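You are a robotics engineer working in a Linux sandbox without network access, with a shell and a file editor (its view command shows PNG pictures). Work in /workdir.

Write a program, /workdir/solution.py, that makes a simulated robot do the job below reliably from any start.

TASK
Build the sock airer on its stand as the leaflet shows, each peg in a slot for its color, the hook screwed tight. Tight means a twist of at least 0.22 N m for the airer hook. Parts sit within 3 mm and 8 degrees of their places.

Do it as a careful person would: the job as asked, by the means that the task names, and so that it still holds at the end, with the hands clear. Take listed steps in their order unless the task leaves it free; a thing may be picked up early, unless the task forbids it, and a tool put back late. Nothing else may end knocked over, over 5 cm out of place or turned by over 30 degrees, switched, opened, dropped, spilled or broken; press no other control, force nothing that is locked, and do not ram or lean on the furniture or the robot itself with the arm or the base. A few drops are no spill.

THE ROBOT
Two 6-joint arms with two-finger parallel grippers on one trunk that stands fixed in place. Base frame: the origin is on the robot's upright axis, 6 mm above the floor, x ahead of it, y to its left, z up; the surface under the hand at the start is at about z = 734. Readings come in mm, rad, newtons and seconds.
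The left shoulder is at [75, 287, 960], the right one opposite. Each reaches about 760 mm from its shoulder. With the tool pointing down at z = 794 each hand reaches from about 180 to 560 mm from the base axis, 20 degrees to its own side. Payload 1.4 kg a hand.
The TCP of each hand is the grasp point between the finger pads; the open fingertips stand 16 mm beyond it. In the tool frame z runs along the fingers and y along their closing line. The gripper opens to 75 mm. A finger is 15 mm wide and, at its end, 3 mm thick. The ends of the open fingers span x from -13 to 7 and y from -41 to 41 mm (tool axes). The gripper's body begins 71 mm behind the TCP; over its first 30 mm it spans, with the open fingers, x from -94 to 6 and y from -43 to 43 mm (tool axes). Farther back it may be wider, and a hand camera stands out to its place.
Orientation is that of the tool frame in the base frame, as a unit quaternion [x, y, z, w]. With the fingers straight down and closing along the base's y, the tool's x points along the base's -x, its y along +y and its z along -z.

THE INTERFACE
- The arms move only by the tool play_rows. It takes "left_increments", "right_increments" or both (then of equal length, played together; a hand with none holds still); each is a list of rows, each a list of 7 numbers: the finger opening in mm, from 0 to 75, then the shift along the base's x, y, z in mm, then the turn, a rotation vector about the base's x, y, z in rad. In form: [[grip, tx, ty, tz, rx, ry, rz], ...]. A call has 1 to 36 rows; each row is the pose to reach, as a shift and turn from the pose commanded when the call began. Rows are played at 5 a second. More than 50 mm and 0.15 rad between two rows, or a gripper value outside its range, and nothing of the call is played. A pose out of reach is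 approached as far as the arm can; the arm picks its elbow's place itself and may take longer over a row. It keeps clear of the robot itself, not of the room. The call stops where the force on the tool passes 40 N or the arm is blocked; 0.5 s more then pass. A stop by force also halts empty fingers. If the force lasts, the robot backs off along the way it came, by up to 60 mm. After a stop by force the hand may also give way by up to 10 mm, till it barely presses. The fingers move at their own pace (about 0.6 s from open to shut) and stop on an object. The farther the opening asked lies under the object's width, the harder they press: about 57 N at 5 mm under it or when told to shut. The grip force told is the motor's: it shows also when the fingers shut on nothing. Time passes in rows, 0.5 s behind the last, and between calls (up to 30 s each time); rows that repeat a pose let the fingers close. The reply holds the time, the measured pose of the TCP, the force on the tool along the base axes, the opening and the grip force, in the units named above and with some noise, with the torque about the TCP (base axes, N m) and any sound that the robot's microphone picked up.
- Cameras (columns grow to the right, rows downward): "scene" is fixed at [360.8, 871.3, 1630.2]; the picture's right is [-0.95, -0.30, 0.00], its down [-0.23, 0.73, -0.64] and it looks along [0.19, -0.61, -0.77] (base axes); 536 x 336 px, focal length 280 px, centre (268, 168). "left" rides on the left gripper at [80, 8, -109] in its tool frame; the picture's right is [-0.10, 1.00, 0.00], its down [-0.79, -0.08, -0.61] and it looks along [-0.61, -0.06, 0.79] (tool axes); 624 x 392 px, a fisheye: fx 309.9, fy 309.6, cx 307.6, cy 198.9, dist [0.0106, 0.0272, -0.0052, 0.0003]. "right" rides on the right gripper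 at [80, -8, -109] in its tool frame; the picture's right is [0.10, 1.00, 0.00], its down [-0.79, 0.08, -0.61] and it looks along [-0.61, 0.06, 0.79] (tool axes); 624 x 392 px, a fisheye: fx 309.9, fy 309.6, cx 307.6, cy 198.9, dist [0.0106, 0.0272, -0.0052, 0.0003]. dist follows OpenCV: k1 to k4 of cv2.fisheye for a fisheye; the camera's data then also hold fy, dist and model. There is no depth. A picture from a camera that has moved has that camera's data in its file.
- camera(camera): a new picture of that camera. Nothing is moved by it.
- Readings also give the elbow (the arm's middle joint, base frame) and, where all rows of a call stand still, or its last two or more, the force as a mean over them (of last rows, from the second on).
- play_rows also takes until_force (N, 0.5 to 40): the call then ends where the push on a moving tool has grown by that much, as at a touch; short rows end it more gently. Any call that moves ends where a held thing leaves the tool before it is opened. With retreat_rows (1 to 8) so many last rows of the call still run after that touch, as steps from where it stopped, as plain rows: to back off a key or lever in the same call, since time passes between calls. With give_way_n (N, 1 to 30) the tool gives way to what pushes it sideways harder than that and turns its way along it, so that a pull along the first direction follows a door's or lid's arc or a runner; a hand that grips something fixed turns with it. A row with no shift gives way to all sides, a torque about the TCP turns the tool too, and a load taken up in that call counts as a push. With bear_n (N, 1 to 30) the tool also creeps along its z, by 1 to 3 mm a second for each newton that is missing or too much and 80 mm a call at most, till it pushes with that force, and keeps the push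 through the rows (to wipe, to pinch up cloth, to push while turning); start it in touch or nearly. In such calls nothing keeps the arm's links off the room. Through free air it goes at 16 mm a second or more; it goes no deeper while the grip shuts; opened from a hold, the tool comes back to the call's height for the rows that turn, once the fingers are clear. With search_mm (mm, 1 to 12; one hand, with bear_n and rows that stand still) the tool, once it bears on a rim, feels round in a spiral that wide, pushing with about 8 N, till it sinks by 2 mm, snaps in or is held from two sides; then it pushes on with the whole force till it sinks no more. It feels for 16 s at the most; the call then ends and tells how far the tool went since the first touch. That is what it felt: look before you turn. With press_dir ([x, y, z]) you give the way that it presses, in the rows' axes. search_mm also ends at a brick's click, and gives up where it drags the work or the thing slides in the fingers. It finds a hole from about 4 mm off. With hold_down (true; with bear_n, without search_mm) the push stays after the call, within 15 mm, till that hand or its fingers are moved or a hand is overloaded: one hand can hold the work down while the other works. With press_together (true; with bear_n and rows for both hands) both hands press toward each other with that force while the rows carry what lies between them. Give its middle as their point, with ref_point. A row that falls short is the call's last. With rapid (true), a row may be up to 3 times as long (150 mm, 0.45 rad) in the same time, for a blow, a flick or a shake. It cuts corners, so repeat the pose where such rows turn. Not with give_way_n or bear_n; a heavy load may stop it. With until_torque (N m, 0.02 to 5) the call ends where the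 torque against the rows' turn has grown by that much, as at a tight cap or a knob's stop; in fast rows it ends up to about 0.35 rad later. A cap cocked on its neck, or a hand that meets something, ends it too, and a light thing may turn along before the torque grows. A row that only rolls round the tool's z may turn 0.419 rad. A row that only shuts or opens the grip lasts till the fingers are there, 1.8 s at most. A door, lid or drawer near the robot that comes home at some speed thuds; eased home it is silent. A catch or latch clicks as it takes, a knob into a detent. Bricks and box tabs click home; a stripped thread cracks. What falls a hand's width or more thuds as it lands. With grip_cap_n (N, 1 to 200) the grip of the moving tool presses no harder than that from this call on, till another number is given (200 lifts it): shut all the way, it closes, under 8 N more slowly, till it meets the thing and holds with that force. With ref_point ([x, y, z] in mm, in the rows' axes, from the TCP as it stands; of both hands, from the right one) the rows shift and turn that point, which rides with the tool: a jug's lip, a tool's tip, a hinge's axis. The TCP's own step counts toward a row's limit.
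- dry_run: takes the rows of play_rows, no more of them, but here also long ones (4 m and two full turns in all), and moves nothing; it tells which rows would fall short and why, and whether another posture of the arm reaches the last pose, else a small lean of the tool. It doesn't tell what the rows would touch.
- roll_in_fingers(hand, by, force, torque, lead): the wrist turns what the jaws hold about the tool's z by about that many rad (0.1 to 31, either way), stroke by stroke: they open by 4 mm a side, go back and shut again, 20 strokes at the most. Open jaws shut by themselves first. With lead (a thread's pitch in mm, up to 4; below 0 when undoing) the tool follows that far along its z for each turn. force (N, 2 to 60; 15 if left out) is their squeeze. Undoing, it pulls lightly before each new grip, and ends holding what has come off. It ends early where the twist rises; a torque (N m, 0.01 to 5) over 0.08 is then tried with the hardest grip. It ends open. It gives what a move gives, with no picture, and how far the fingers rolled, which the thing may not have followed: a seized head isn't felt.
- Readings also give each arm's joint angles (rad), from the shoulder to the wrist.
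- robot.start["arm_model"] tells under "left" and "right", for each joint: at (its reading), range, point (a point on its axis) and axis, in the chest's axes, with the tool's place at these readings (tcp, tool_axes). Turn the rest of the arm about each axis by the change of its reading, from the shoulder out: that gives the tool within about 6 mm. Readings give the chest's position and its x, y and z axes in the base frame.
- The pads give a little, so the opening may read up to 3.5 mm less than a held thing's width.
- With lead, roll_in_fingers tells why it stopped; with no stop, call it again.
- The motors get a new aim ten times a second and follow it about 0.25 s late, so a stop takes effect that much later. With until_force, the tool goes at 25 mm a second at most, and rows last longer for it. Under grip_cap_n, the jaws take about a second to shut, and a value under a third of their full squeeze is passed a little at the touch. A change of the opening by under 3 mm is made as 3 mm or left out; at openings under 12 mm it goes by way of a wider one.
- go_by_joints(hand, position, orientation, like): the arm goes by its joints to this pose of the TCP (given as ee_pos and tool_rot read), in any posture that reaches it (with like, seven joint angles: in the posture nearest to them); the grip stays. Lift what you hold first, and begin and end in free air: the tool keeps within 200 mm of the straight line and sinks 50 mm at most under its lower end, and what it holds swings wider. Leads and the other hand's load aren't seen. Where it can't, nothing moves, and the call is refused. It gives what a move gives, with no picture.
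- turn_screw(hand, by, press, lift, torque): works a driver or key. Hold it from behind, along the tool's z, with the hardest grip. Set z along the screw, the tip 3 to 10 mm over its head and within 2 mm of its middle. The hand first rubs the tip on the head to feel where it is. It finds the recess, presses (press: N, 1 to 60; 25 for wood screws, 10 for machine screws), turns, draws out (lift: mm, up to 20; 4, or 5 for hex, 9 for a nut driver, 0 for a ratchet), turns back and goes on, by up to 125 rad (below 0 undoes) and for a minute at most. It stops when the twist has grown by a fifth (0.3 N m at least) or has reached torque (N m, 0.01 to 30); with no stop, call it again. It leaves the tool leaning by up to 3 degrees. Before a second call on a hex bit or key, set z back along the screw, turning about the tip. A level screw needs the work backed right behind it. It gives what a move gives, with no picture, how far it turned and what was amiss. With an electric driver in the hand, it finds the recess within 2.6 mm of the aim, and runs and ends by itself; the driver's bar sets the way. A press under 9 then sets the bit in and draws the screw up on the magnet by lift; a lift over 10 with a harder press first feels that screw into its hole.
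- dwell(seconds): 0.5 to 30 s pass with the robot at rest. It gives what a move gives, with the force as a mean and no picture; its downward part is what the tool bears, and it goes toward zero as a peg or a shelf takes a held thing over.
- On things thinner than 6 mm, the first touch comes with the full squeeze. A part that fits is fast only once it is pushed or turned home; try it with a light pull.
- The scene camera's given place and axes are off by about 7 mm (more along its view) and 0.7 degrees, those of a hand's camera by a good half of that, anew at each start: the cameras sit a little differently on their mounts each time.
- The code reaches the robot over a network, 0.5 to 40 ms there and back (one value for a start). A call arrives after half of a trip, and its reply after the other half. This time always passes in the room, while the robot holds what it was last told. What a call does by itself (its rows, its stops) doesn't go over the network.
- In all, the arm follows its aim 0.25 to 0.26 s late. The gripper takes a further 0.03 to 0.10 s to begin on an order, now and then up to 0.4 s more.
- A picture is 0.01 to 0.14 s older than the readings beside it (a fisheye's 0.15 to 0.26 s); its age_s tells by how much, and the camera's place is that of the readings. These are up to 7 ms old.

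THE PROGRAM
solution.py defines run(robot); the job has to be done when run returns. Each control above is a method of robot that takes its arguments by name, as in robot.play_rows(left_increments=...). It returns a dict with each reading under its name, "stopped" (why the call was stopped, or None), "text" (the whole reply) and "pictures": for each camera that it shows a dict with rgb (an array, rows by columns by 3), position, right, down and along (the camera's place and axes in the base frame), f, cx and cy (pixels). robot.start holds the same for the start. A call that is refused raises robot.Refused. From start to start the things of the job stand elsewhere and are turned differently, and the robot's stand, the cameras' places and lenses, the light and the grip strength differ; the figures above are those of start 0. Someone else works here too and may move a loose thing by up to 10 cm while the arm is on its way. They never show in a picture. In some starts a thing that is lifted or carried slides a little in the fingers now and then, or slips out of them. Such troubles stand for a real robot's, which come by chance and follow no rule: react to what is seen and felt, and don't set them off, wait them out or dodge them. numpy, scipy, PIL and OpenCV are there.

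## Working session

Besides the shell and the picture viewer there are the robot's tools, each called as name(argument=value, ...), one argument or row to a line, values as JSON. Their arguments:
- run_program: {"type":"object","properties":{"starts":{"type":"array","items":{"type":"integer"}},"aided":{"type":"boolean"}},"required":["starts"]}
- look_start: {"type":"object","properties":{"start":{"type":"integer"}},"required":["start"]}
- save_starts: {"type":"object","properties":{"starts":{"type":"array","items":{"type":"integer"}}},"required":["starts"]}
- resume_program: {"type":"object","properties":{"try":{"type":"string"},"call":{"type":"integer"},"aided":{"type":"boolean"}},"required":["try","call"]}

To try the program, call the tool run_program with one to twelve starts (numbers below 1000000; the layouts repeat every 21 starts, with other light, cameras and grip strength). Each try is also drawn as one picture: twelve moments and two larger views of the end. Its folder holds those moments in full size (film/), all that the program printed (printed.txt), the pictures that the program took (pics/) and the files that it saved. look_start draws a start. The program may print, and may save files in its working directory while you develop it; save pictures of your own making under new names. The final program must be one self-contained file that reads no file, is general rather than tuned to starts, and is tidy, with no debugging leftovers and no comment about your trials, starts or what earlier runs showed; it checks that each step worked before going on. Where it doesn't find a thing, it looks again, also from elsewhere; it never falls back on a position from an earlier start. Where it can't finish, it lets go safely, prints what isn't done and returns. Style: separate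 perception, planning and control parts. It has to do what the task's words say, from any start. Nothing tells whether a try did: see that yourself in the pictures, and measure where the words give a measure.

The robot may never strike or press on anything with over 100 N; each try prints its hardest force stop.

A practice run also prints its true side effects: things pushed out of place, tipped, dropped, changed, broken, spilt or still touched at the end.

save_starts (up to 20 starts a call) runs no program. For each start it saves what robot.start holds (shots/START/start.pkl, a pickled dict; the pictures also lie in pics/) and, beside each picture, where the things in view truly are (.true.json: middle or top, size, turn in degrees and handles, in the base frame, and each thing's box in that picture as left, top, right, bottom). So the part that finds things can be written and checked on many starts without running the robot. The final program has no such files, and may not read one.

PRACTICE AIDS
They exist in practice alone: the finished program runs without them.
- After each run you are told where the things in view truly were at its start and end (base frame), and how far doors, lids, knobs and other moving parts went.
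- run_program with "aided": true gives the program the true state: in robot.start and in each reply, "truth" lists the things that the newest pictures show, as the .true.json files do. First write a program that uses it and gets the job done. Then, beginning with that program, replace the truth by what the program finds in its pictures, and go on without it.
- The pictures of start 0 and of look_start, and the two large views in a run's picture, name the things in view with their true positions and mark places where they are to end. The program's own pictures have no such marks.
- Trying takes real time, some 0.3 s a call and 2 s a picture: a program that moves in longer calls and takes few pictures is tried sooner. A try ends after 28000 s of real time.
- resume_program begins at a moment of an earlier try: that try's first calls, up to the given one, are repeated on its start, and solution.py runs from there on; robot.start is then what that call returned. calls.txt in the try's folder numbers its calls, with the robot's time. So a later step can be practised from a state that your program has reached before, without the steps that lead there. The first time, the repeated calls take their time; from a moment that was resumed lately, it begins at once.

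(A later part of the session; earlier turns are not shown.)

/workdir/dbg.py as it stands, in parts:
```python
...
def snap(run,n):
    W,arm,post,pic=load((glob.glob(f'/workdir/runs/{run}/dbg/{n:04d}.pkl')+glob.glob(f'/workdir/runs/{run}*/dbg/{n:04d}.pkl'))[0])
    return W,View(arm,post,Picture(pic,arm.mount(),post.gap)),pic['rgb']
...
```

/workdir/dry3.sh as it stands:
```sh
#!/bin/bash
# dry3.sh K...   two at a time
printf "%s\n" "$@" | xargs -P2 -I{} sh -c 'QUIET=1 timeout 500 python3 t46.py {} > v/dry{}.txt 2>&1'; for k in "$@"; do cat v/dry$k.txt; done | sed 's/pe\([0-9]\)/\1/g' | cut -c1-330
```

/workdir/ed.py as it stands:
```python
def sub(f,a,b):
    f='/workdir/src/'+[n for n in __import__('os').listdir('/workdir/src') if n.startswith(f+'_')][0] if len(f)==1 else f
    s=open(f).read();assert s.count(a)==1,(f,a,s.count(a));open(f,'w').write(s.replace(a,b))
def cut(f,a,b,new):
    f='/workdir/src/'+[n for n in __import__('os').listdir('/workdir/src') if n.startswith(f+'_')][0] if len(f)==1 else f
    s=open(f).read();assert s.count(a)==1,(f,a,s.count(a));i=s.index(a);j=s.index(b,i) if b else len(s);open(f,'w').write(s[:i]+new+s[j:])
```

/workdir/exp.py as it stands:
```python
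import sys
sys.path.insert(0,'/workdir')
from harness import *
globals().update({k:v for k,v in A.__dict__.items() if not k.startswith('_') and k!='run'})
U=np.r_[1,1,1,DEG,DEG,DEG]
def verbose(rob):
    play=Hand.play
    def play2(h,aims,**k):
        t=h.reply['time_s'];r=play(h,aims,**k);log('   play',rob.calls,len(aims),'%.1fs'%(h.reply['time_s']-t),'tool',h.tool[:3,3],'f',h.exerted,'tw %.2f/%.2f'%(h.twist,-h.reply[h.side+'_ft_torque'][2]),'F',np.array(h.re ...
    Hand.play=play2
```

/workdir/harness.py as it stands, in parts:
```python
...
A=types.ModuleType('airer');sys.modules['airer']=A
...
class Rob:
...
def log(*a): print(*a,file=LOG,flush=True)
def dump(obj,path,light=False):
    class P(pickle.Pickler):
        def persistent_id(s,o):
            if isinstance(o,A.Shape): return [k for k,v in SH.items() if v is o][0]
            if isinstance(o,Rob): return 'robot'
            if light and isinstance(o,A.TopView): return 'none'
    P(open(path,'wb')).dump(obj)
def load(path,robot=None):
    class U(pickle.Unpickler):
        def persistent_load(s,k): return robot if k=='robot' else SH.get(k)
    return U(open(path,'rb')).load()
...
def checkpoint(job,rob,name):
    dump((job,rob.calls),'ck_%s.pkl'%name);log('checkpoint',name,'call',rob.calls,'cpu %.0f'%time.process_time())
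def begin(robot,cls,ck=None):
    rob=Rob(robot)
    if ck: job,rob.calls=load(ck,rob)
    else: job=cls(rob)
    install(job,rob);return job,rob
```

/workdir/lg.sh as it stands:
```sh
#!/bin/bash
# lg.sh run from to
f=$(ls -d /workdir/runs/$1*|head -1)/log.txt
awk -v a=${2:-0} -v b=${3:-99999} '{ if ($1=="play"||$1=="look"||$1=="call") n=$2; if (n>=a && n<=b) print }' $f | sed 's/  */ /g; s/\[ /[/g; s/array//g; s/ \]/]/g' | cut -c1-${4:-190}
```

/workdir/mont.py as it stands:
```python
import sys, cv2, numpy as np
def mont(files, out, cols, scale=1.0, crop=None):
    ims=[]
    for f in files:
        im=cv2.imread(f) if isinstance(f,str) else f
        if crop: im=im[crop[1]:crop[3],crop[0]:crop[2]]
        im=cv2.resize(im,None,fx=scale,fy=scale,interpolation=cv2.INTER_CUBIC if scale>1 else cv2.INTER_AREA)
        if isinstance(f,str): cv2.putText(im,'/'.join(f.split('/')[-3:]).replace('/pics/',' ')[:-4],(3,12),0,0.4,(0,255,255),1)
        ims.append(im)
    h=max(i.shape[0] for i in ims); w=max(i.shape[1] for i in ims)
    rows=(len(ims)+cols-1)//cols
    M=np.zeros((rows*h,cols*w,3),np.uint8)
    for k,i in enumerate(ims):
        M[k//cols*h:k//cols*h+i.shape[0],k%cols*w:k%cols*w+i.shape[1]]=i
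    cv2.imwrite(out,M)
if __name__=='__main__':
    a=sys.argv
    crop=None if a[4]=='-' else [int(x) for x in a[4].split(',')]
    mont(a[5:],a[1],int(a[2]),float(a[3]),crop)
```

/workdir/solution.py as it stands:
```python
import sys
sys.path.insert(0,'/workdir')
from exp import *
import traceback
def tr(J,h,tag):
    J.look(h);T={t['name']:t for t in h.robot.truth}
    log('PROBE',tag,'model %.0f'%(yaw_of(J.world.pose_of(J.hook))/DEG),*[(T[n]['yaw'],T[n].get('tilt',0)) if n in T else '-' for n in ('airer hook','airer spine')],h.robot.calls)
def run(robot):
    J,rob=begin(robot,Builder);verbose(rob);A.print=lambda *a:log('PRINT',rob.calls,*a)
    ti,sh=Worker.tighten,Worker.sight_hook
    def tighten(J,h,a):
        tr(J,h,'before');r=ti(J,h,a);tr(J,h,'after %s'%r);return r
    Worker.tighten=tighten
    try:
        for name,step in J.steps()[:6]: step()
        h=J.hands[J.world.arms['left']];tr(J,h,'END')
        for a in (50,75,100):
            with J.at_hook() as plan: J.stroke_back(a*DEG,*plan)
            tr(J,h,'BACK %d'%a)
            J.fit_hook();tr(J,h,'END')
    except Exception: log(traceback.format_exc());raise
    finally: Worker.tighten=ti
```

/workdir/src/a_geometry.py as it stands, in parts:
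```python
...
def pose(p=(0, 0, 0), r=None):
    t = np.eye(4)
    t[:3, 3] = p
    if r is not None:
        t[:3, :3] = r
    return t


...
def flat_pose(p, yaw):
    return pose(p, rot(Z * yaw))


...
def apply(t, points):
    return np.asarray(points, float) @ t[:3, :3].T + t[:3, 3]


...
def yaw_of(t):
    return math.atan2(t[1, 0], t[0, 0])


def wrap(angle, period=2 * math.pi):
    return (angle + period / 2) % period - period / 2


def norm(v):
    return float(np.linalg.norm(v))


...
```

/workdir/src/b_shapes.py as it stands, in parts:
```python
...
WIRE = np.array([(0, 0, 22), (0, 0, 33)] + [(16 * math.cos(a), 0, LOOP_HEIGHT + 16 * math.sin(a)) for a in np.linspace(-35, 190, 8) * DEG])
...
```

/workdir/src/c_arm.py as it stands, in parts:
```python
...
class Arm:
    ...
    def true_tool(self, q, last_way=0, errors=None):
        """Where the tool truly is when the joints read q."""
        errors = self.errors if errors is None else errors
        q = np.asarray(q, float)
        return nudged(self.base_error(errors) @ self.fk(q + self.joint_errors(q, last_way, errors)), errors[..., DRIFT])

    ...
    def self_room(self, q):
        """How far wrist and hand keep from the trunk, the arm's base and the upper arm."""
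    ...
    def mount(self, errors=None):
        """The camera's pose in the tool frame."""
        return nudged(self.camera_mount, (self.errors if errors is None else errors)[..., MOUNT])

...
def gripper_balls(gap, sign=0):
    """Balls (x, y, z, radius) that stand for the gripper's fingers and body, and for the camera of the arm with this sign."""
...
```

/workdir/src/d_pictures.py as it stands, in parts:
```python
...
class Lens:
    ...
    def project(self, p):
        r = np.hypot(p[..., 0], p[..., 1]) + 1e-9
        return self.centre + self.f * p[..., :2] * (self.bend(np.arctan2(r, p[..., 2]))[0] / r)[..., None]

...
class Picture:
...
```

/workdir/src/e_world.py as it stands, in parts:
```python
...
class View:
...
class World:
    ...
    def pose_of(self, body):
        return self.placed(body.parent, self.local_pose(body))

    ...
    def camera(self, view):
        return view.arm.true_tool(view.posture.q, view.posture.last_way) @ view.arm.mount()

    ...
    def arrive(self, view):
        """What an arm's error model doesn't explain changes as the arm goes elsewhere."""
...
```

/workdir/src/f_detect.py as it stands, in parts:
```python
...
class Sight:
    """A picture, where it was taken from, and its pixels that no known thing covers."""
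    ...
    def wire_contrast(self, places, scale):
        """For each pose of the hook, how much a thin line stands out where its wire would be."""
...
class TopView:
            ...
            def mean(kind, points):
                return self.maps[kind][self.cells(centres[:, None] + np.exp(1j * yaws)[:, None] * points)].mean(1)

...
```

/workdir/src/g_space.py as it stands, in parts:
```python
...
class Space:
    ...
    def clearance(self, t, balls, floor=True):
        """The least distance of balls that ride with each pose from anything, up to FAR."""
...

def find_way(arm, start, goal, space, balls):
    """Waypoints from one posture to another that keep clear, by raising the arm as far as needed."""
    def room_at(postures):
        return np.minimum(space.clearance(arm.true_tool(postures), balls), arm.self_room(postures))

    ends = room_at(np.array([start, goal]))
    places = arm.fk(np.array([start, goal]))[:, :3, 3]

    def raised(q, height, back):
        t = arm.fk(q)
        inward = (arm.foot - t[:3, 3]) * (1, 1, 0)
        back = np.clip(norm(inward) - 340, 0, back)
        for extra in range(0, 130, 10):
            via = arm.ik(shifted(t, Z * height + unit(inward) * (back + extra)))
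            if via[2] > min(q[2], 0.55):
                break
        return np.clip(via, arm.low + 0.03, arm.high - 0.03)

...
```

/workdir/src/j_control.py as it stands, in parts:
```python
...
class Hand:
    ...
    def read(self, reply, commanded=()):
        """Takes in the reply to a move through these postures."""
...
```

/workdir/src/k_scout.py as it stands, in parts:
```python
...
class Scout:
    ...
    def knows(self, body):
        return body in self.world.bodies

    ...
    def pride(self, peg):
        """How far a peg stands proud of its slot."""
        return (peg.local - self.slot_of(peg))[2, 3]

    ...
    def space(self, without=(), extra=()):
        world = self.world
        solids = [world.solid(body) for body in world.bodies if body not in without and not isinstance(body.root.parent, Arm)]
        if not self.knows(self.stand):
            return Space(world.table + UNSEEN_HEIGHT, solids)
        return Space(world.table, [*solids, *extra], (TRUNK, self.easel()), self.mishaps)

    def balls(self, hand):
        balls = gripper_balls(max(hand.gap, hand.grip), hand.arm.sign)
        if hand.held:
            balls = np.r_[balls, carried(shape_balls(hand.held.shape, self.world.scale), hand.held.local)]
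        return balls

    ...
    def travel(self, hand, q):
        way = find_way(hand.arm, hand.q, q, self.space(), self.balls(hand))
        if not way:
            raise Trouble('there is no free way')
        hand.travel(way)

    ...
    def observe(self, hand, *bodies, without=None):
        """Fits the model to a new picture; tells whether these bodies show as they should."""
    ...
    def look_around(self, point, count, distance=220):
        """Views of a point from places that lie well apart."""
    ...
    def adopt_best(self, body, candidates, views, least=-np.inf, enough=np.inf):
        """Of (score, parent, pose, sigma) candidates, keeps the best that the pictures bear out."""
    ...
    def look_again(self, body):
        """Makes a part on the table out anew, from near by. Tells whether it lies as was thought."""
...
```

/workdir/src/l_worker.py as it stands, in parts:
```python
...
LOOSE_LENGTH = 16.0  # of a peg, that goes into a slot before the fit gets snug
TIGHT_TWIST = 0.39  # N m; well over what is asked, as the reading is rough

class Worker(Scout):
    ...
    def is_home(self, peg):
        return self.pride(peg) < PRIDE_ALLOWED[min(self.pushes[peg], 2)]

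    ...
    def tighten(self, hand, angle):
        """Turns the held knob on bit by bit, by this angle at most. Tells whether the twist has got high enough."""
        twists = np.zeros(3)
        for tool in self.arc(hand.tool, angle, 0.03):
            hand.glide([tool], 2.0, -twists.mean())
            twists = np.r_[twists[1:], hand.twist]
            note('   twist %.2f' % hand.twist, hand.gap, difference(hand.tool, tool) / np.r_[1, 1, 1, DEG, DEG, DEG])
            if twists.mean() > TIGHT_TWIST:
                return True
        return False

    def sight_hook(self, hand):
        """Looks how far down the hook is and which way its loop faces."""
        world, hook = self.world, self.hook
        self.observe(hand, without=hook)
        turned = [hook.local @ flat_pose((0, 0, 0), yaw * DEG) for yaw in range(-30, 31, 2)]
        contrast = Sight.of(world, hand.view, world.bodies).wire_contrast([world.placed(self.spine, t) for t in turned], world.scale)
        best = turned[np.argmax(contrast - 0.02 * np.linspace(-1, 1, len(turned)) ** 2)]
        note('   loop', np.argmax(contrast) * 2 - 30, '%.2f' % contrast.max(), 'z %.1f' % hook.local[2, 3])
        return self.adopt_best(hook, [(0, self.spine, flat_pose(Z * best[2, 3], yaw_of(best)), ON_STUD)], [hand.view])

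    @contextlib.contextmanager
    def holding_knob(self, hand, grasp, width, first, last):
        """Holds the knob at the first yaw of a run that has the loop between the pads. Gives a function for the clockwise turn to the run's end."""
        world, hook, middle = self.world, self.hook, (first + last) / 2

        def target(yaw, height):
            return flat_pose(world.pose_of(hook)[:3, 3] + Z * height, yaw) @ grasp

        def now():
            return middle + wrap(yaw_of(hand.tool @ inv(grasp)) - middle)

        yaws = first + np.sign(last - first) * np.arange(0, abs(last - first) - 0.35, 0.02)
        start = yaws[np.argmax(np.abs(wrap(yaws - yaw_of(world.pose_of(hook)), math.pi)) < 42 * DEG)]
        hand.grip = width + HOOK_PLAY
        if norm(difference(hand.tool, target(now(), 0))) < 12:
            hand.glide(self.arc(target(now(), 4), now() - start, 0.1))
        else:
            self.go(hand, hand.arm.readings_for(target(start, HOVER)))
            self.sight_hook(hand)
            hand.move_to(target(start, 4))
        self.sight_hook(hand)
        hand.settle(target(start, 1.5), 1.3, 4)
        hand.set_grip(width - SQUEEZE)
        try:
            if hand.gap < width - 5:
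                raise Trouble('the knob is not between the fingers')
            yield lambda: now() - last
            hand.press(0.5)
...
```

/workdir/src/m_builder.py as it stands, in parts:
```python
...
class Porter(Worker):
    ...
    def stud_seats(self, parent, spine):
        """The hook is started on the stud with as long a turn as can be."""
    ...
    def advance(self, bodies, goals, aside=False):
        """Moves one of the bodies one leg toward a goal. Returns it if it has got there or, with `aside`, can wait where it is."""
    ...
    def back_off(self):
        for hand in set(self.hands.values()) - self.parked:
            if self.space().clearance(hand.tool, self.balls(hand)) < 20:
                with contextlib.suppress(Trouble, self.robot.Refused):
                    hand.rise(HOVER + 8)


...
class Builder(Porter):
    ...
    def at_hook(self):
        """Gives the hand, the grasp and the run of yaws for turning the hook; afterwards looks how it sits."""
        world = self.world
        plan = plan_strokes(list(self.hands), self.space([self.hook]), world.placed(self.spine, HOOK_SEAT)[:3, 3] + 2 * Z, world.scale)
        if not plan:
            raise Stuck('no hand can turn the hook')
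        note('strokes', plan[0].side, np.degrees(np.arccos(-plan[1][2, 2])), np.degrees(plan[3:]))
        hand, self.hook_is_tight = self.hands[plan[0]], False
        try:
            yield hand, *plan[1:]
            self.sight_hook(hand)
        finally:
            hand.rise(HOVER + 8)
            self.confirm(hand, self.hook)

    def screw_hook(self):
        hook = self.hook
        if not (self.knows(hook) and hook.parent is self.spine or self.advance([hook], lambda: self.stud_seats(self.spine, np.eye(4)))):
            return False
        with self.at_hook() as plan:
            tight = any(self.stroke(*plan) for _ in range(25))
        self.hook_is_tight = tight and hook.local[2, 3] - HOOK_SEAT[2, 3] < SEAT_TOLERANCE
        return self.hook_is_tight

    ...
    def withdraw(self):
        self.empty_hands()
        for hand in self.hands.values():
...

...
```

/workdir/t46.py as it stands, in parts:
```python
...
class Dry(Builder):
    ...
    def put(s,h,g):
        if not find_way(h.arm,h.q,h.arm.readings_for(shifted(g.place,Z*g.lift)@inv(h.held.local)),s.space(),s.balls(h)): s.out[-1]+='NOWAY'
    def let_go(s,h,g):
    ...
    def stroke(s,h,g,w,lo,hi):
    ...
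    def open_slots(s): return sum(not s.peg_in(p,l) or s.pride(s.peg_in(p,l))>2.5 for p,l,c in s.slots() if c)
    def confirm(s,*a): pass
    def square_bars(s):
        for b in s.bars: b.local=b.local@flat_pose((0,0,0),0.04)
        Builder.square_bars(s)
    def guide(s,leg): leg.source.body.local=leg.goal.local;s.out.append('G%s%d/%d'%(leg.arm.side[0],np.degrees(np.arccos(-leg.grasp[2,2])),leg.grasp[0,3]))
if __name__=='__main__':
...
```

```bash
cd /workdir && cat > e1.py <<'EOF'
from ed import *
cut('g', "def find_way(arm, start, goal, space, balls):", "    def raised(q, height, back):", '''def find_way(arm, start, goal, space, balls, first_balls):
    """Waypoints from one posture to another that keep clear, by raising the arm as far as needed.

    Near the start, the fingers may still be as `first_balls` has them.
    """
    def room_at(postures):
        tools = arm.true_tool(postures)
        room = np.minimum(space.clearance(tools, balls), arm.self_room(postures))
        early = np.linalg.norm((tools - tools[0])[:, :3, 3], axis=1) < 70
        room[early] = np.minimum(room[early], space.clearance(tools[early], first_balls))
        return room

    ends = room_at(np.array([start, goal]))
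    places = arm.fk(np.array([start, goal]))[:, :3, 3]

''')
sub('k', """    def balls(self, hand):
        balls = gripper_balls(max(hand.gap, hand.grip), hand.arm.sign)
""", """    def balls(self, hand, as_it_is=False):
        \"\"\"Balls for a hand and its load, with the fingers as they are told to be.\"\"\"
        balls = gripper_balls(hand.gap if hand.held or as_it_is else hand.grip, hand.arm.sign)
""")
sub('k', "self.space(), self.balls(hand))\n        if not way", "self.space(), self.balls(hand), self.balls(hand, as_it_is=True))\n        if not way")
sub('m', "clearance(hand.tool, self.balls(hand))", "clearance(hand.tool, self.balls(hand, as_it_is=True))")
sub('t46.py', "s.space(),s.balls(h))", "s.space(),s.balls(h),s.balls(h))")
EOF
python3 e1.py; cat > t103.py <<'EOF'
"""dataset: views of the hook on the stud with true yaw"""
from dbg import *
out=[]
for f in sorted(glob.glob('runs/04[5-9]*/log.txt')+glob.glob('runs/05*/log.txt')):
    L=open(f).read().split('\n');on=False;k=0
    for i,l in enumerate(L):
        if l.startswith('strokes'): on=True;tilt=round(float(l.split()[2]))
        if on and l.startswith('  look') and 'hook' in L[i+1]:
            kind='knob' if L[i+2].startswith('   loop') else 'other'
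            k+=kind=='other'
            if kind=='other' and k>3 and k%6: continue
            out.append((f[5:-8],int(l.split()[1]),kind,tilt))
res=[]
for run,n,kind,tilt in out:
    W,arm,post,pic=load(f'runs/{run}/dbg/{n:04d}.pkl');v=View(arm,post,Picture(pic,arm.mount(),post.gap))
    hook=[b for b in W.bodies if b.name=='hook']
    if not hook: continue
    hook=hook[0];W.arrive(v);W.fit(v,[b for b in W.bodies if not isinstance(b.parent,Arm)],(16,9,4,2))
    ty=[t['yaw'] for t in pic['truth'] if 'hook' in t['name']][0]*DEG;P=W.pose_of(hook)
    c=Sight.of(W,v,W.bodies).wire_contrast([P@flat_pose((0,0,0),ty-yaw_of(P)+a*DEG) for a in range(-90,270,3)],W.scale)
    res.append(dict(run=run,n=n,kind=kind,tilt=tilt,c=c,model=wrap(yaw_of(P)-ty)/DEG,dist=norm((W.camera(v)-P)[:3,3]),cam=inv(pose(P[:3,3],P[:3,:3]@rot(Z*(ty-yaw_of(P)))))@W.camera(v),scale=W.scale))
pickle.dump(res,open('loops.pkl','wb'));print(len(res))
EOF
timeout 550 python3 t103.py; python3 - <<'EOF'
import pickle,numpy as np
R=pickle.load(open('/workdir/loops.pkl','rb'));a=np.arange(-90,270,3);w=lambda x:(x+90)%180-90
for kind in ('knob','other'):
  for lo,hi in ((0,.12),(.12,.16),(.16,.2),(.2,.24),(.24,1)):
    S=[r for r in R if r['kind']==kind and lo<=r['c'].max()<hi]
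    if S: e=np.array([abs(w(a[r['c'].argmax()])) for r in S]);print(kind,lo,len(S),'err',np.percentile(e,[50,80,95,100]).round(),'model',np.percentile([abs(w(r['model'])) for r in S],[50,80,95,100]).round(),'flip',np.mean([a[r['c'].argmax()]>90 for r in S]).round(2))
print('model flipped',np.mean([abs(r['model'])>90 for r in R]))
EOF
```

```text
544
knob 0 1 err [6. 6. 6. 6.] model [6. 6. 6. 6.] flip 0.0
knob 0.12 23 err [ 9. 23. 57. 57.] model [ 2.  5. 19. 31.] flip 0.57
knob 0.16 98 err [ 9. 24. 75. 90.] model [ 4.  8. 17. 56.] flip 0.34
knob 0.2 89 err [ 9. 28. 72. 87.] model [ 5. 10. 25. 65.] flip 0.22
knob 0.24 194 err [ 6. 12. 63. 90.] model [ 5.  8. 23. 58.] flip 0.21
other 0 51 err [90. 90. 90. 90.] model [ 7. 11. 87. 88.] flip 0.12
other 0.12 10 err [ 9. 18. 62. 78.] model [14. 36. 87. 87.] flip 0.3
other 0.16 17 err [ 9. 28. 38. 45.] model [10. 21. 42. 87.] flip 0.47
other 0.2 24 err [12. 34. 59. 63.] model [ 6. 12. 15. 24.] flip 0.38
other 0.24 37 err [ 6. 37. 55. 66.] model [ 7. 12. 16. 31.] flip 0.16
model flipped 0.23161764705882354
```

```bash
cd /workdir && grep -n "^WIRE" src/b_shapes.py; grep -n "def shows" -A8 src/f_detect.py | cut -d- -f2-; cat > t104.py <<'EOF'
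from dbg import *
R=pickle.load(open('loops.pkl','rb'));a=np.arange(-90,270,3);w=lambda x:(x+90)%180-90
print([(r['run'],r['n']) for r in R if abs(w(r['model']))>70][::3])
S=[r for r in R if r['kind']=='knob' and abs(w(a[r['c'].argmax()]))>20]
S=S[::len(S)//8][:8];ims=[]
for r in S:
    W,arm,post,pic=load(f"runs/{r['run']}/dbg/{r['n']:04d}.pkl");P=Picture(pic,arm.mount(),post.gap);z=2
    im=cv2.resize(pic['rgb'][...,::-1],None,fx=z,fy=z,interpolation=cv2.INTER_CUBIC)
    for yaw,col in ((0,(0,0,255)),(a[r['c'].argmax()],(255,0,0))):
        px=P.lens.project(apply(inv(r['cam'])@flat_pose((0,0,0),yaw*DEG),r['scale']*WIRE))
        for p in px: cv2.circle(im,tuple(((p+.5)*z).astype(int)),2,col,-1)
    c=np.clip((px.mean(0)*z).astype(int),(195,195),(624*z-195,392*z-195));ims.append(im[c[1]-195:c[1]+195,c[0]-195:c[0]+195])
cv2.imwrite('v/m.png',np.vstack([np.hstack(ims[:4]),np.hstack(ims[4:])]))
EOF
python3 t104.py
```

```text
102:WIRE = np.array([(0, 0, 22), (0, 0, 33)] + [(16 * math.cos(a), 0, LOOP_HEIGHT + 16 * math.sin(a)) for a in np.linspace(-35, 190, 8) * DEG])
98:    def shows(self, points):
        uv = self.pixels(points)
        free = self.picture.is_free(uv)
        u, v = np.moveaxis(np.where(free[..., None], uv, 0).round().astype(int), -1, 0)
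        return free & self.usable[v, u]

    def likeness(self, solids, colour):
        """For each solid, how well its outline agrees with the patch of this colour that it lies on."""
        masks = [silhouette(self.picture, self.camera, [solid], STEEL) for solid in solids]
[('045_start10', 504), ('045_start10', 553), ('045_start10', 915)]
```

View /workdir/v/m.png

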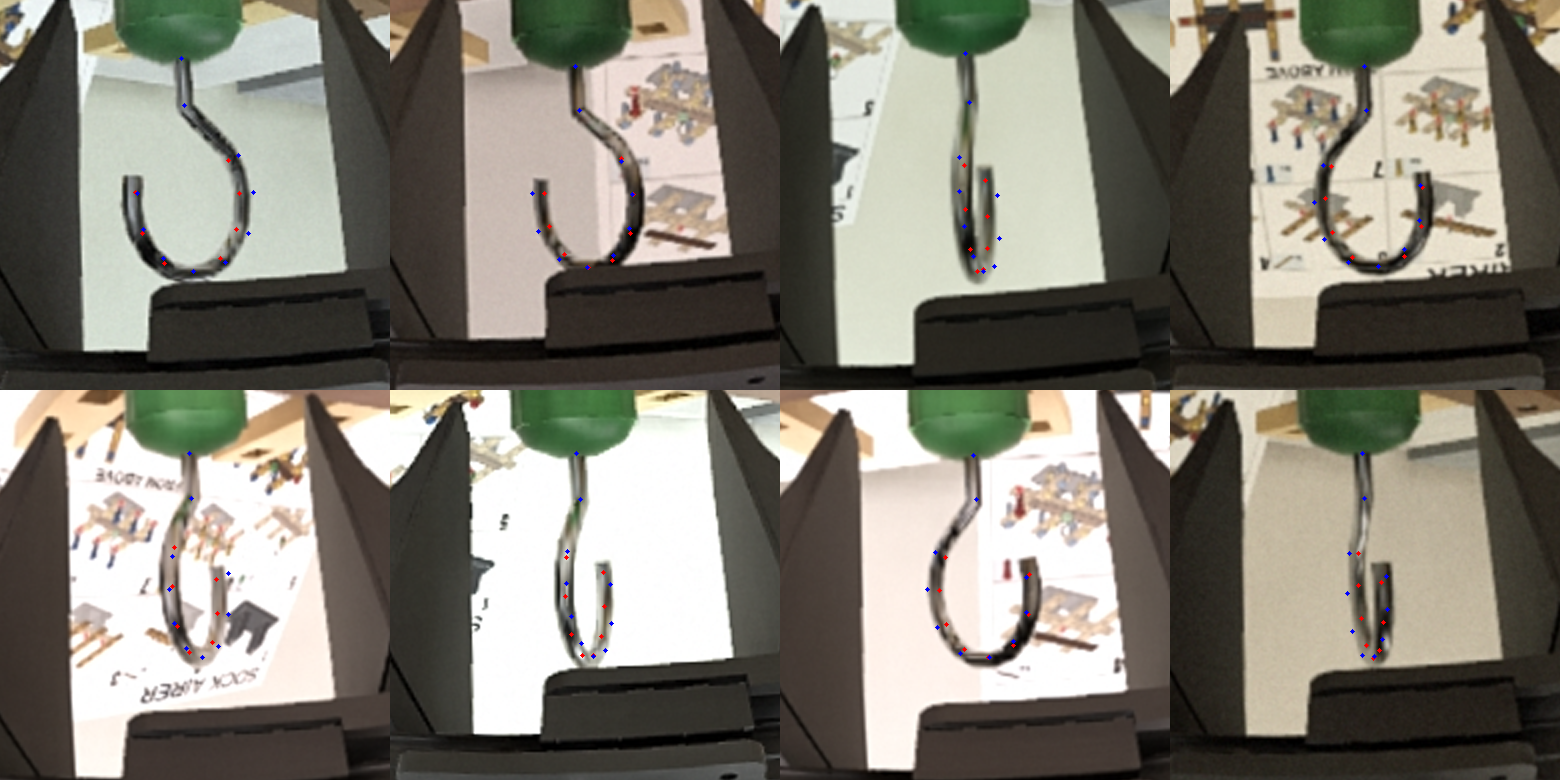

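```bash
cd /workdir && cat > t105.py <<'EOF'
from dbg import *
R=pickle.load(open('loops.pkl','rb'));a=np.arange(-90,270,3)
for run in sorted({r['run'] for r in R if r['run']<'051'}):
    L=open(f'runs/{run}/log.txt').read().split('\n');m={l.split('Done: ')[1][:10]:int(l.split()[1]) for l in L if 'PRINT' in l and 'Done' in l}
    last=max(r['n'] for r in R if r['run']==run)
    if 'every peg ' not in m or last<m['the yellow']-3: continue
    ty=[t['yaw'] for t in load(f'runs/{run}/dbg/{last:04d}.pkl')[3]['truth'] if 'hook' in t['name']][0]*DEG;cs=[]
    for n in [int(l.split()[1]) for l in L if l.startswith('  look') and m['the red pe']<int(l.split()[1])<=m['every peg ']][:6]:
        W,v,rgb=snap(run,n);W.arrive(v);W.fit(v,list(W.bodies),(16,9,4,2));P=W.pose_of([b for b in W.bodies if b.name=='hook'][0])
        cs.append(Sight.of(W,v,W.bodies).wire_contrast([P@flat_pose((0,0,0),ty-yaw_of(P)+x*DEG) for x in a],W.scale))
    print(run,[int(a[c.argmax()]) for c in cs],'threes',a[sum(cs[:3]).argmax()],a[sum(cs[3:]).argmax()])
EOF
python3 t105.py
```

```text
045_start0 [0, -6, -84, 18, 180, -3] threes -6 0
045_start10 [-6, 3, 42, -3, -15, 183] threes 3 0
045_start19 [0, -3, 0, -6, -6, 3] threes 0 -3
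045_start4 [-54, 171, 180, 30, -6, -24] threes 3 -3
045_start6 [0, 213, 120, 42, 186, 177] threes 3 177
047_start34 [6, 180, -6, 15, 177, -12] threes 6 -3
047_start35 [192, 231, 9, -12, -3, -12] threes 3 -6
049_start21 [189, -9, 132, 186, 6, 0] threes -3 0
049_start55 [33, 183, 3, 9, 210, 0] threes 3 3
049_start56 [204, -18, 228, 0, -12, 114] threes -18 3
049_start76 [-3, 0, 0, 198, -6, 3] threes -3 -6
050_start58 [0, 135, -3, 186, 186, -12] threes -3 186
050_start84 [183, 6, 0, -6, 171, 171] threes 6 171
050_start97 [186, -15, 186, 180, 177, 3] threes 6 180
050_start98 [0, 225, 243, 180, 135, -60] threes -3 0
```

```bash
cd /workdir && cat > e1.py <<'EOF'
from ed import *
cut('l', "    def sight_hook(self, hand):", "    @contextlib.contextmanager\n    def holding_knob", '''    def fit_loop(self, views, doubt):
        """Makes out how far down the hook is, and which way its loop faces, which is known to within so many degrees."""
        world, hook = self.world, self.hook
        turned = [hook.local @ flat_pose((0, 0, 0), yaw * DEG) for yaw in sorted(range(-doubt, doubt + 1, 2), key=abs)]
        placed = [world.placed(self.spine, t) for t in turned]
        best = turned[np.argmax(sum(Sight.of(world, view, world.bodies).wire_contrast(placed, world.scale) for view in views))]
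        note('   loop %.0f' % (yaw_of(inv(hook.local) @ best) / DEG), doubt, 'z %.1f' % hook.local[2, 3])
        self.adopt_best(hook, [(0, self.spine, flat_pose(Z * best[2, 3], yaw_of(best)), ON_STUD)], views)

    def sight_hook(self, hand):
        """From one side the loop looks like its mirror image, so that a single view serves only to keep track of it."""
        self.observe(hand, without=self.hook)
        self.fit_loop([hand.view], 12)

    def look_round_hook(self):
        self.fit_loop(self.look_around(apply(self.world.pose_of(self.hook), Z * KNOB_TOP), 3, 200), 180)

''')
sub('l', "TIGHT_TWIST = 0.39 ", "TIGHT_TWIST = 0.42 ")
sub('l', "            if twists.mean() > TIGHT_TWIST:", "            if twists.mean() > TIGHT_TWIST and twists.min() > 0.8 * TIGHT_TWIST:")
sub('m', "            self.sight_hook(hand)\n", "")
sub('m', "            self.confirm(hand, self.hook)\n", "            self.confirm(hand, self.hook)\n            self.look_round_hook()\n")
sub('m', """        if not (self.knows(hook) and hook.parent is self.spine or self.advance([hook], lambda: self.stud_seats(self.spine, np.eye(4)))):
            return False
""", """        if not self.knows(hook) or hook.parent is not self.spine:
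            if not self.advance([hook], lambda: self.stud_seats(self.spine, np.eye(4))):
                return False
            self.look_round_hook()
""")
sub('t46.py', "    def confirm(s,*a): pass\n", "    def confirm(s,*a): pass\n    def look_round_hook(s): pass\n    def look_again(s,b): return True\n    def is_home(s,p): return s.pride(p)<2.5\n")
EOF
python3 e1.py; cat > sol_exp.py <<'EOF'
import sys
sys.path.insert(0,'/workdir')
from exp import *
import traceback
def run(robot):
    J,rob=begin(robot,Builder);verbose(rob);A.print=lambda *a:(log('PRINT',rob.calls,*a),'Done' in a[0] or print(rob.calls,*a))
    B=A.Builder;A.Builder=lambda r:(setattr(A,"Builder",B),J)[1];T=A.TIGHT_TWIST
    try:
        A.run(rob);checkpoint(J,rob,'end')
        if J.hook_is_tight:
            A.TIGHT_TWIST=1.1
            with J.at_hook() as plan:
                for k in range(2): log('PROBE again');J.stroke(*plan)
            log('PROBE end');J.withdraw()
    except Exception: log(traceback.format_exc())
    finally: A.TIGHT_TWIST=T
EOF
cp sol_exp.py solution.py; timeout 280 ./dry3.sh 13 2>&1 | tail -5 | cut -c1-250
```

```text
Leaving a slot for later: no hand gets the peg to its place
13 42s rho12_ rco24_ | lsp48 | lcr32 lcr24 lcr40 | rco48 | rho44T100 screw l48/126 | l64^3.1Pl40 r44 r38 r26 r59x^2.8Pl15 BACK65 r12R l64^3.1Pl47 screw l48/126 | l57^3.1Pl52 r11R l52^2.8Pl52 r51^2.8Pr52 r32 r49 r16 | r35 r12R l64x | | Gr16/92 Gl16/-9
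```

run_program(
  starts=[43,46,103,121],
  aided=true,
)

```text
start 43: the program ran to its end; ended at 2297 s after 1325 calls; force stops 0; side effects: none; picture: runs/054_start43/film.png
truly, at the start (base frame, mm): airer spine middle [566.0, 324.0, 755.0], turned -1.0 degrees; cross bar middle [481.0, 219.0, 737.0], turned 11.0 degrees; cross bar middle [560.0, 590.0, 737.0], turned -30.0 degrees; cross bar middle [596.0, 436.0, 737.0], turned 168.0 degrees; cover strip middle [585.0, -79.0, 736.0], turned 89.0 degrees; red hanging peg middle [451.0, -277.0, 774.0], turned -96.0 degrees; red hanging peg middle [359.0, -213.0, 774.0], turned -96.0 degrees; yellow hanging peg middle [316.0, -155.0, 774.0], turned -96.0 degrees; yellow hanging peg middle [304.0, -260.0, 774.0], turned -96.0 degrees; yellow hanging peg middle [347.0, -319.0, 774.0], turned -96.0 degrees; yellow hanging peg middle [414.0, -166.0, 774.0], turned -96.0 degrees; yellow hanging peg middle [402.0, -271.0, 774.0], turned -96.0 degrees; yellow hanging peg middle [445.0, -330.0, 774.0], turned -96.0 degrees; blue hanging peg middle [310.0, -208.0, 774.0], turned -96.0 degrees; blue hanging peg middle [298.0, -313.0, 774.0], turned -96.0 degrees; blue hanging peg middle [365.0, -160.0, 774.0], turned -96.0 degrees
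truly, at the end (base frame, mm): airer spine middle [496.0, 71.0, 829.0], turned -97.0 degrees; cross bar middle [509.0, 169.0, 825.0], turned 173.0 degrees; cross bar middle [484.0, -27.0, 825.0], turned -8.0 degrees; cross bar middle [497.0, 71.0, 825.0], turned 172.0 degrees; cover strip middle [496.0, 72.0, 836.0], turned 83.0 degrees; red hanging peg middle [479.0, -73.0, 797.0], turned -99.0 degrees; red hanging peg middle [514.0, 216.0, 797.0], turned -96.0 degrees; yellow hanging peg middle [556.0, 63.0, 809.0], turned -8.0 degrees; yellow hanging peg middle [568.0, 161.0, 809.0], turned -7.0 degrees; yellow hanging peg middle [426.0, -19.0, 809.0], turned 172.0 degrees; yellow hanging peg middle [544.0, -35.0, 809.0], turned 172.0 degrees; yellow hanging peg middle [438.0, 79.0, 809.0], turned 170.0 degrees; yellow hanging peg middle [450.0, 176.0, 809.0], turned -7.0 degrees; blue hanging peg middle [609.0, 56.0, 809.0], turned -7.0 degrees; blue hanging peg middle [385.0, 86.0, 809.0], turned 171.0 degrees; blue hanging peg middle [622.0, 155.0, 809.0], turned -7.0 degrees
122 Trying again: the cover strip is not where it was

start 46: the program ran to its end; ended at 2109 s after 1199 calls; force stops 0; side effects: none; picture: runs/054_start46/film.png
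truly, at the start (base frame, mm): airer spine middle [405.0, 313.0, 765.0], turned -150.0 degrees; cross bar middle [380.0, 506.0, 746.0], turned 176.0 degrees; cross bar middle [422.0, 670.0, 746.0], turned 180.0 degrees; cross bar middle [348.0, 576.0, 746.0], turned 6.0 degrees; cover strip middle [525.0, -213.0, 745.0], turned 100.0 degrees; red hanging peg middle [471.0, -183.0, 786.0], turned -84.0 degrees; red hanging peg middle [357.0, -137.0, 786.0], turned -84.0 degrees; yellow hanging peg middle [297.0, -84.0, 786.0], turned -84.0 degrees; yellow hanging peg middle [310.0, -201.0, 786.0], turned -84.0 degrees; yellow hanging peg middle [370.0, -253.0, 786.0], turned -84.0 degrees; yellow hanging peg middle [404.0, -73.0, 786.0], turned -84.0 degrees; yellow hanging peg middle [417.0, -189.0, 786.0], turned -84.0 degrees; yellow hanging peg middle [477.0, -241.0, 786.0], turned -84.0 degrees; blue hanging peg middle [303.0, -142.0, 786.0], turned -84.0 degrees; blue hanging peg middle [316.0, -259.0, 786.0], turned -84.0 degrees; blue hanging peg middle [351.0, -78.0, 786.0], turned -84.0 degrees
truly, at the end (base frame, mm): airer spine middle [431.0, 169.0, 846.0], turned 96.0 degrees; cross bar middle [432.0, 170.0, 842.0], turned -175.0 degrees; cross bar middle [420.0, 277.0, 842.0], turned -174.0 degrees; cross bar middle [443.0, 62.0, 842.0], turned 6.0 degrees; cover strip middle [432.0, 169.0, 854.0], turned 96.0 degrees; red hanging peg middle [414.0, 328.0, 811.0], turned -84.0 degrees; red hanging peg middle [449.0, 11.0, 811.0], turned -84.0 degrees; yellow hanging peg middle [497.0, 176.0, 824.0], turned 5.0 degrees; yellow hanging peg middle [508.0, 70.0, 824.0], turned 6.0 degrees; yellow hanging peg middle [356.0, 269.0, 824.0], turned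 6.0 degrees; yellow hanging peg middle [485.0, 283.0, 824.0], turned 5.0 degrees; yellow hanging peg middle [367.0, 163.0, 824.0], turned 5.0 degrees; yellow hanging peg middle [378.0, 54.0, 824.0], turned 6.0 degrees; blue hanging peg middle [544.0, 289.0, 823.0], turned 5.0 degrees; blue hanging peg middle [319.0, 47.0, 824.0], turned 6.0 degrees; blue hanging peg middle [308.0, 158.0, 824.0], turned 5.0 degrees

start 103: the program ran to its end; ended at 2143 s after 1249 calls; force stops 0; side effects: none; picture: runs/054_start103/film.png
truly, at the start (base frame, mm): airer spine middle [526.0, 247.0, 767.0], turned -8.0 degrees; cross bar middle [509.0, 332.0, 749.0], turned 5.0 degrees; cross bar middle [565.0, 166.0, 749.0], turned 178.0 degrees; cross bar middle [509.0, 486.0, 749.0], turned -18.0 degrees; cover strip middle [655.0, -293.0, 748.0], turned 169.0 degrees; red hanging peg middle [491.0, -335.0, 787.0], turned -93.0 degrees; red hanging peg middle [392.0, -275.0, 787.0], turned -93.0 degrees; yellow hanging peg middle [343.0, -217.0, 787.0], turned -93.0 degrees; yellow hanging peg middle [338.0, -328.0, 787.0], turned -93.0 degrees; yellow hanging peg middle [386.0, -386.0, 787.0], turned -93.0 degrees; yellow hanging peg middle [445.0, -222.0, 787.0], turned -93.0 degrees; yellow hanging peg middle [440.0, -333.0, 787.0], turned -93.0 degrees; yellow hanging peg middle [489.0, -391.0, 787.0], turned -93.0 degrees; blue hanging peg middle [340.0, -273.0, 787.0], turned -93.0 degrees; blue hanging peg middle [335.0, -383.0, 787.0], turned -93.0 degrees; blue hanging peg middle [394.0, -220.0, 787.0], turned -93.0 degrees
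truly, at the end (base frame, mm): airer spine middle [511.0, 17.0, 844.0], turned -93.0 degrees; cross bar middle [512.0, 18.0, 840.0], turned -4.0 degrees; cross bar middle [506.0, -85.0, 840.0], turned 177.0 degrees; cross bar middle [517.0, 120.0, 840.0], turned -2.0 degrees; cover strip middle [512.0, 18.0, 852.0], turned -93.0 degrees; red hanging peg middle [503.0, -134.0, 811.0], turned -93.0 degrees; red hanging peg middle [519.0, 168.0, 811.0], turned -91.0 degrees; yellow hanging peg middle [579.0, 117.0, 823.0], turned -2.0 degrees; yellow hanging peg middle [568.0, -89.0, 823.0], turned -3.0 degrees; yellow hanging peg middle [444.0, -82.0, 823.0], turned -4.0 degrees; yellow hanging peg middle [574.0, 14.0, 823.0], turned -4.0 degrees; yellow hanging peg middle [455.0, 122.0, 823.0], turned -2.0 degrees; yellow hanging peg middle [451.0, 22.0, 823.0], turned -4.0 degrees; blue hanging peg middle [630.0, 10.0, 823.0], turned -3.0 degrees; blue hanging peg middle [634.0, 115.0, 823.0], turned 178.0 degrees; blue hanging peg middle [399.0, 125.0, 823.0], turned 176.0 degrees

start 121: the program ran to its end; ended at 3333 s after 1889 calls; force stops 0; side effects: none; picture: runs/054_start121/film.png
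truly, at the start (base frame, mm): airer spine middle [576.0, 228.0, 768.0], turned 175.0 degrees; cross bar middle [632.0, 325.0, 751.0], turned -6.0 degrees; cross bar middle [596.0, 403.0, 751.0], turned -2.0 degrees; cross bar middle [624.0, 557.0, 751.0], turned -17.0 degrees; cover strip middle [643.0, -210.0, 751.0], turned -99.0 degrees; red hanging peg middle [546.0, -296.0, 787.0], turned -95.0 degrees; red hanging peg middle [455.0, -236.0, 787.0], turned -95.0 degrees; yellow hanging peg middle [412.0, -180.0, 787.0], turned -95.0 degrees; yellow hanging peg middle [402.0, -283.0, 787.0], turned -95.0 degrees; yellow hanging peg middle [445.0, -339.0, 787.0], turned -95.0 degrees; yellow hanging peg middle [507.0, -188.0, 787.0], turned -95.0 degrees; yellow hanging peg middle [498.0, -292.0, 787.0], turned -95.0 degrees; yellow hanging peg middle [541.0, -348.0, 787.0], turned -95.0 degrees; blue hanging peg middle [407.0, -231.0, 787.0], turned -95.0 degrees; blue hanging peg middle [397.0, -335.0, 787.0], turned -95.0 degrees; blue hanging peg middle [459.0, -184.0, 787.0], turned -95.0 degrees
truly, at the end (base frame, mm): airer spine middle [586.0, 52.0, 840.0], turned 85.0 degrees; cross bar middle [577.0, -44.0, 837.0], turned -6.0 degrees; cross bar middle [586.0, 52.0, 837.0], turned -7.0 degrees; cross bar middle [595.0, 148.0, 837.0], turned -6.0 degrees; cover strip middle [586.0, 52.0, 848.0], turned -96.0 degrees; red hanging peg middle [572.0, -89.0, 809.0], turned -96.0 degrees; red hanging peg middle [599.0, 194.0, 810.0], turned -95.0 degrees; yellow hanging peg middle [653.0, 142.0, 821.0], turned -6.0 degrees; yellow hanging peg middle [635.0, -50.0, 821.0], turned 175.0 degrees; yellow hanging peg middle [519.0, -38.0, 821.0], turned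 174.0 degrees; yellow hanging peg middle [537.0, 154.0, 821.0], turned -6.0 degrees; yellow hanging peg middle [529.0, 59.0, 821.0], turned 174.0 degrees; yellow hanging peg middle [643.0, 45.0, 821.0], turned -7.0 degrees; blue hanging peg middle [695.0, 39.0, 821.0], turned -7.0 degrees; blue hanging peg middle [467.0, -33.0, 821.0], turned 175.0 degrees; blue hanging peg middle [705.0, 136.0, 821.0], turned -6.0 degrees
168 Trying again: the right arm fell short
420 Trying again: the hook is not where it was
452 Trying again: the hook is not where it was
650 Trying again: the hook does not go into its place
944 Leaving a slot for later: no hand gets the peg to its place
1660 Trying again: the peg slipped out of the fingers
```

```bash
cd /workdir; python3 t102.py 054 | grep -v Trying | cut -c1-170; python3 chk.py 054 | cut -c1-200; grep -c "Done:" runs/054*/log.txt | tr '\n' ' '; grep -h "^   loop .* 180 " runs/054*/log.txt | awk '{printf "%s ", $2}'; echo; ./lg.sh 054_start121 163 171 130 | grep -v truth
```

```text
== 054_start103
  tw 15 14 17 18 17 24 31 27 51 31 39 36 42 29 24 20 15 18 12 13 22 21 28 44 43 31 65 50 44 gap 29.6 28.1 off [2 3 2 1 3 1]
  again
  tw 29 66 50 43 38 46 28 20 31 26 24 75 57 44 87 60 62 92 83 92 88 101 103 120 120 gap 29.6 29.2 off [3 3 1 1 2 1]
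  again
  tw 14 36 53 57 46 64 68 68 49 39 31 1 12 21 16 14 21 22 15 4 12 gap 28.2 22.8 off [15  2  4  4  2  2]
  Traceback (most recent call last):
== 054_start121
  tw 31 17 43 30 28 32 43 34 38 46 27 41 47 63 gap 27.8 27.8 off [0 1 0 0 1 2]
  tw 12 12 27 12 19 35 22 21 42 28 50 23 39 59 38 gap 27.6 27.2 off [1 2 1 0 1 1]
  again
  tw 50 18 20 31 42 47 66 40 36 30 17 27 33 56 53 61 57 60 gap 27.8 26.6 off [ 4 11  9  1  1  1]
  again
  tw 13 46 17 35 29 30 34 36 52 37 37 43 59 47 88 89 87 68 68 86 82 85 93 88 94 91 98 98 102 104 123 gap 27.8 27.0 off [2 1 2 3 2 1]
  end
== 054_start43
  tw 20 17 18 19 12 18 15 20 13 31 26 35 30 31 29 40 40 45 65 gap 27.9 26.7 off [1 4 3 1 1 1]
  again
  tw 6 20 27 12 15 13 27 20 26 33 36 33 54 44 41 38 62 56 72 64 70 67 70 71 75 84 79 78 79 75 74 gap 27.9 27.9 off [1 1 2 0 0 1]
  again
  tw 17 44 56 58 44 35 30 23 29 16 17 18 25 15 18 23 42 58 70 72 63 68 84 73 79 75 65 82 62 58 60 gap 28.2 27.9 off [6 1 1 1 2 2]
  end
== 054_start46
  tw 9 21 25 32 10 23 15 11 28 26 34 27 35 39 43 47 gap 30.8 30.2 off [2 1 1 1 0 1]
  again
  tw 11 34 41 40 36 34 34 39 24 26 20 22 14 15 16 33 33 59 58 70 45 66 68 72 90 84 88 70 68 75 74 gap 31.3 30.0 off [4 2 1 1 1 2]
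  again
  tw 17 67 87 84 73 63 57 58 52 43 39 39 38 25 32 16 20 19 24 44 36 46 64 70 72 72 82 83 86 80 86 gap 30.5 30.8 off [3 3 2 1 1 3]
  end
start103 y 6: 0/1/1 0/1/0 0/1/-1 0/2/-1 0/0/1 0/2/-1 | b 3: 0/1/0 0/0/1 0/1/-1 | r 2: -0/1/0 -0/1/2 | bars [-1.0, 0.0, 1.0] []
start121 y 6: -0/1/-1 -0/3/0 -0/2/-1 -0/0/-1 -0/1/-1 -0/1/-2 | b 3: -0/3/-2 -0/0/0 -0/0/-1 | r 2: -0/0/-1 1/1/0 | bars [-1.0, -2.0, -1.0] []
start43 y 6: 0/4/-1 0/1/0 0/1/-1 0/2/-1 0/1/-3 0/1/0 | b 6: 0/2/-3 -1/0/-2 0/3/0 0/2/0 0/1/-2 0/1/0 | r 2: -1/0/-2 -1/2/1 | bars [0.0, -1.0, -1.0] []
start46 y 6: -0/1/-1 -0/4/0 -0/5/0 -0/1/-1 -0/1/-1 -0/1/0 | b 4: -0/1/1 -1/0/-1 -0/1/0 -0/0/-1 | r 2: -1/2/0 -1/3/0 | bars [-1.0, 0.0, 0.0] []
runs/054_start103/log.txt:11 runs/054_start121/log.txt:11 runs/054_start43/log.txt:11 runs/054_start46/log.txt:11 -0 30 -102 178 -2 -2 8 26 32 26 -114 -8 -162 -104 
 look 163 r 0.91 
 grip False 0.0 px [0. 0. 0. -0. 0. -0.] 0.33
laid off [1.6 -0.2 3.6 0.6 -0.4 -0.6]
 play 164 3 2.0s tool [390.5 -420.1 768.8] f [-0.5 -0. -0.9] tw -0.01/0.01 F [-0.5 -0.4 0.6] gap 56.8 
 play 165 4 1.3s tool [389.9 -418.9 798.8] f [-0.2 -0.6 0.6] tw -0.01/0.01 F [2.1 -1.5 -1.7] gap 56.8 
 look 166 r 0.88 
seat [-0.3 -3.4 0.6 2.2 -0.1 0.6]
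route hook 5.9 [('right', '48', 'w28', ([-9.8, -5.7, 17.8]), ([584. , 54. , 858.1]), 2.1)]
route cross bar 1.9 [('left', '32', 'w27', ([34.6, 0. , 18.3]), ([592.8, 149.3, 829.4]), 0.0)]
route cross bar 2.5 [('left', '32', 'w27', ([88. , 0. , 18.3]), ([592.8, 149.3, 829.4]), 0.0)]
route cross bar 1.9 [('left', '32', 'w27', ([34.6, 0. , 18.3]), ([592.8, 149.3, 829.4]), 0.0)]
route cover strip inf []
route cover strip 4.7 [('right', '48', 'w27', ([-70.6, 0. , 16.8]), ([584. , 54. , 840.9]), 0.0)]
push [633.1 -172.9 744.2] [34.5 -5.7 0.] False right
 play 168 47 28.9s tool [626.8 -159.1 815.1] f [1.2 -0.8 -4.3] tw 0.00/-0.00 F [-2. -1.5 5.] gap 3.4 
PRINT 168 Trying again: the right arm fell short
route cover strip inf []
route cover strip 4.8 [('right', '48', 'w27', ([-70.6, 0. , 16.8]), ([584. , 54. , 840.9]), 0.0)]
push [634. -167.8 744.2] [29.6 -18.7 0.] False right
 play 169 9 14.7s tool [615.7 -151.6 796.8] f [-1.1 0.4 -3.2] tw 0.00/-0.00 F [-3. -1.8 3.4] gap 3.4 
 look 170 r BAD 0.00 
 play 171 1 1.4s tool [615.7 -152.2 798.1] f [-1.1 0.5 -3.1] tw 0.02/-0.02 F [-1.2 -0.7 3.6] gap 3.4 
```

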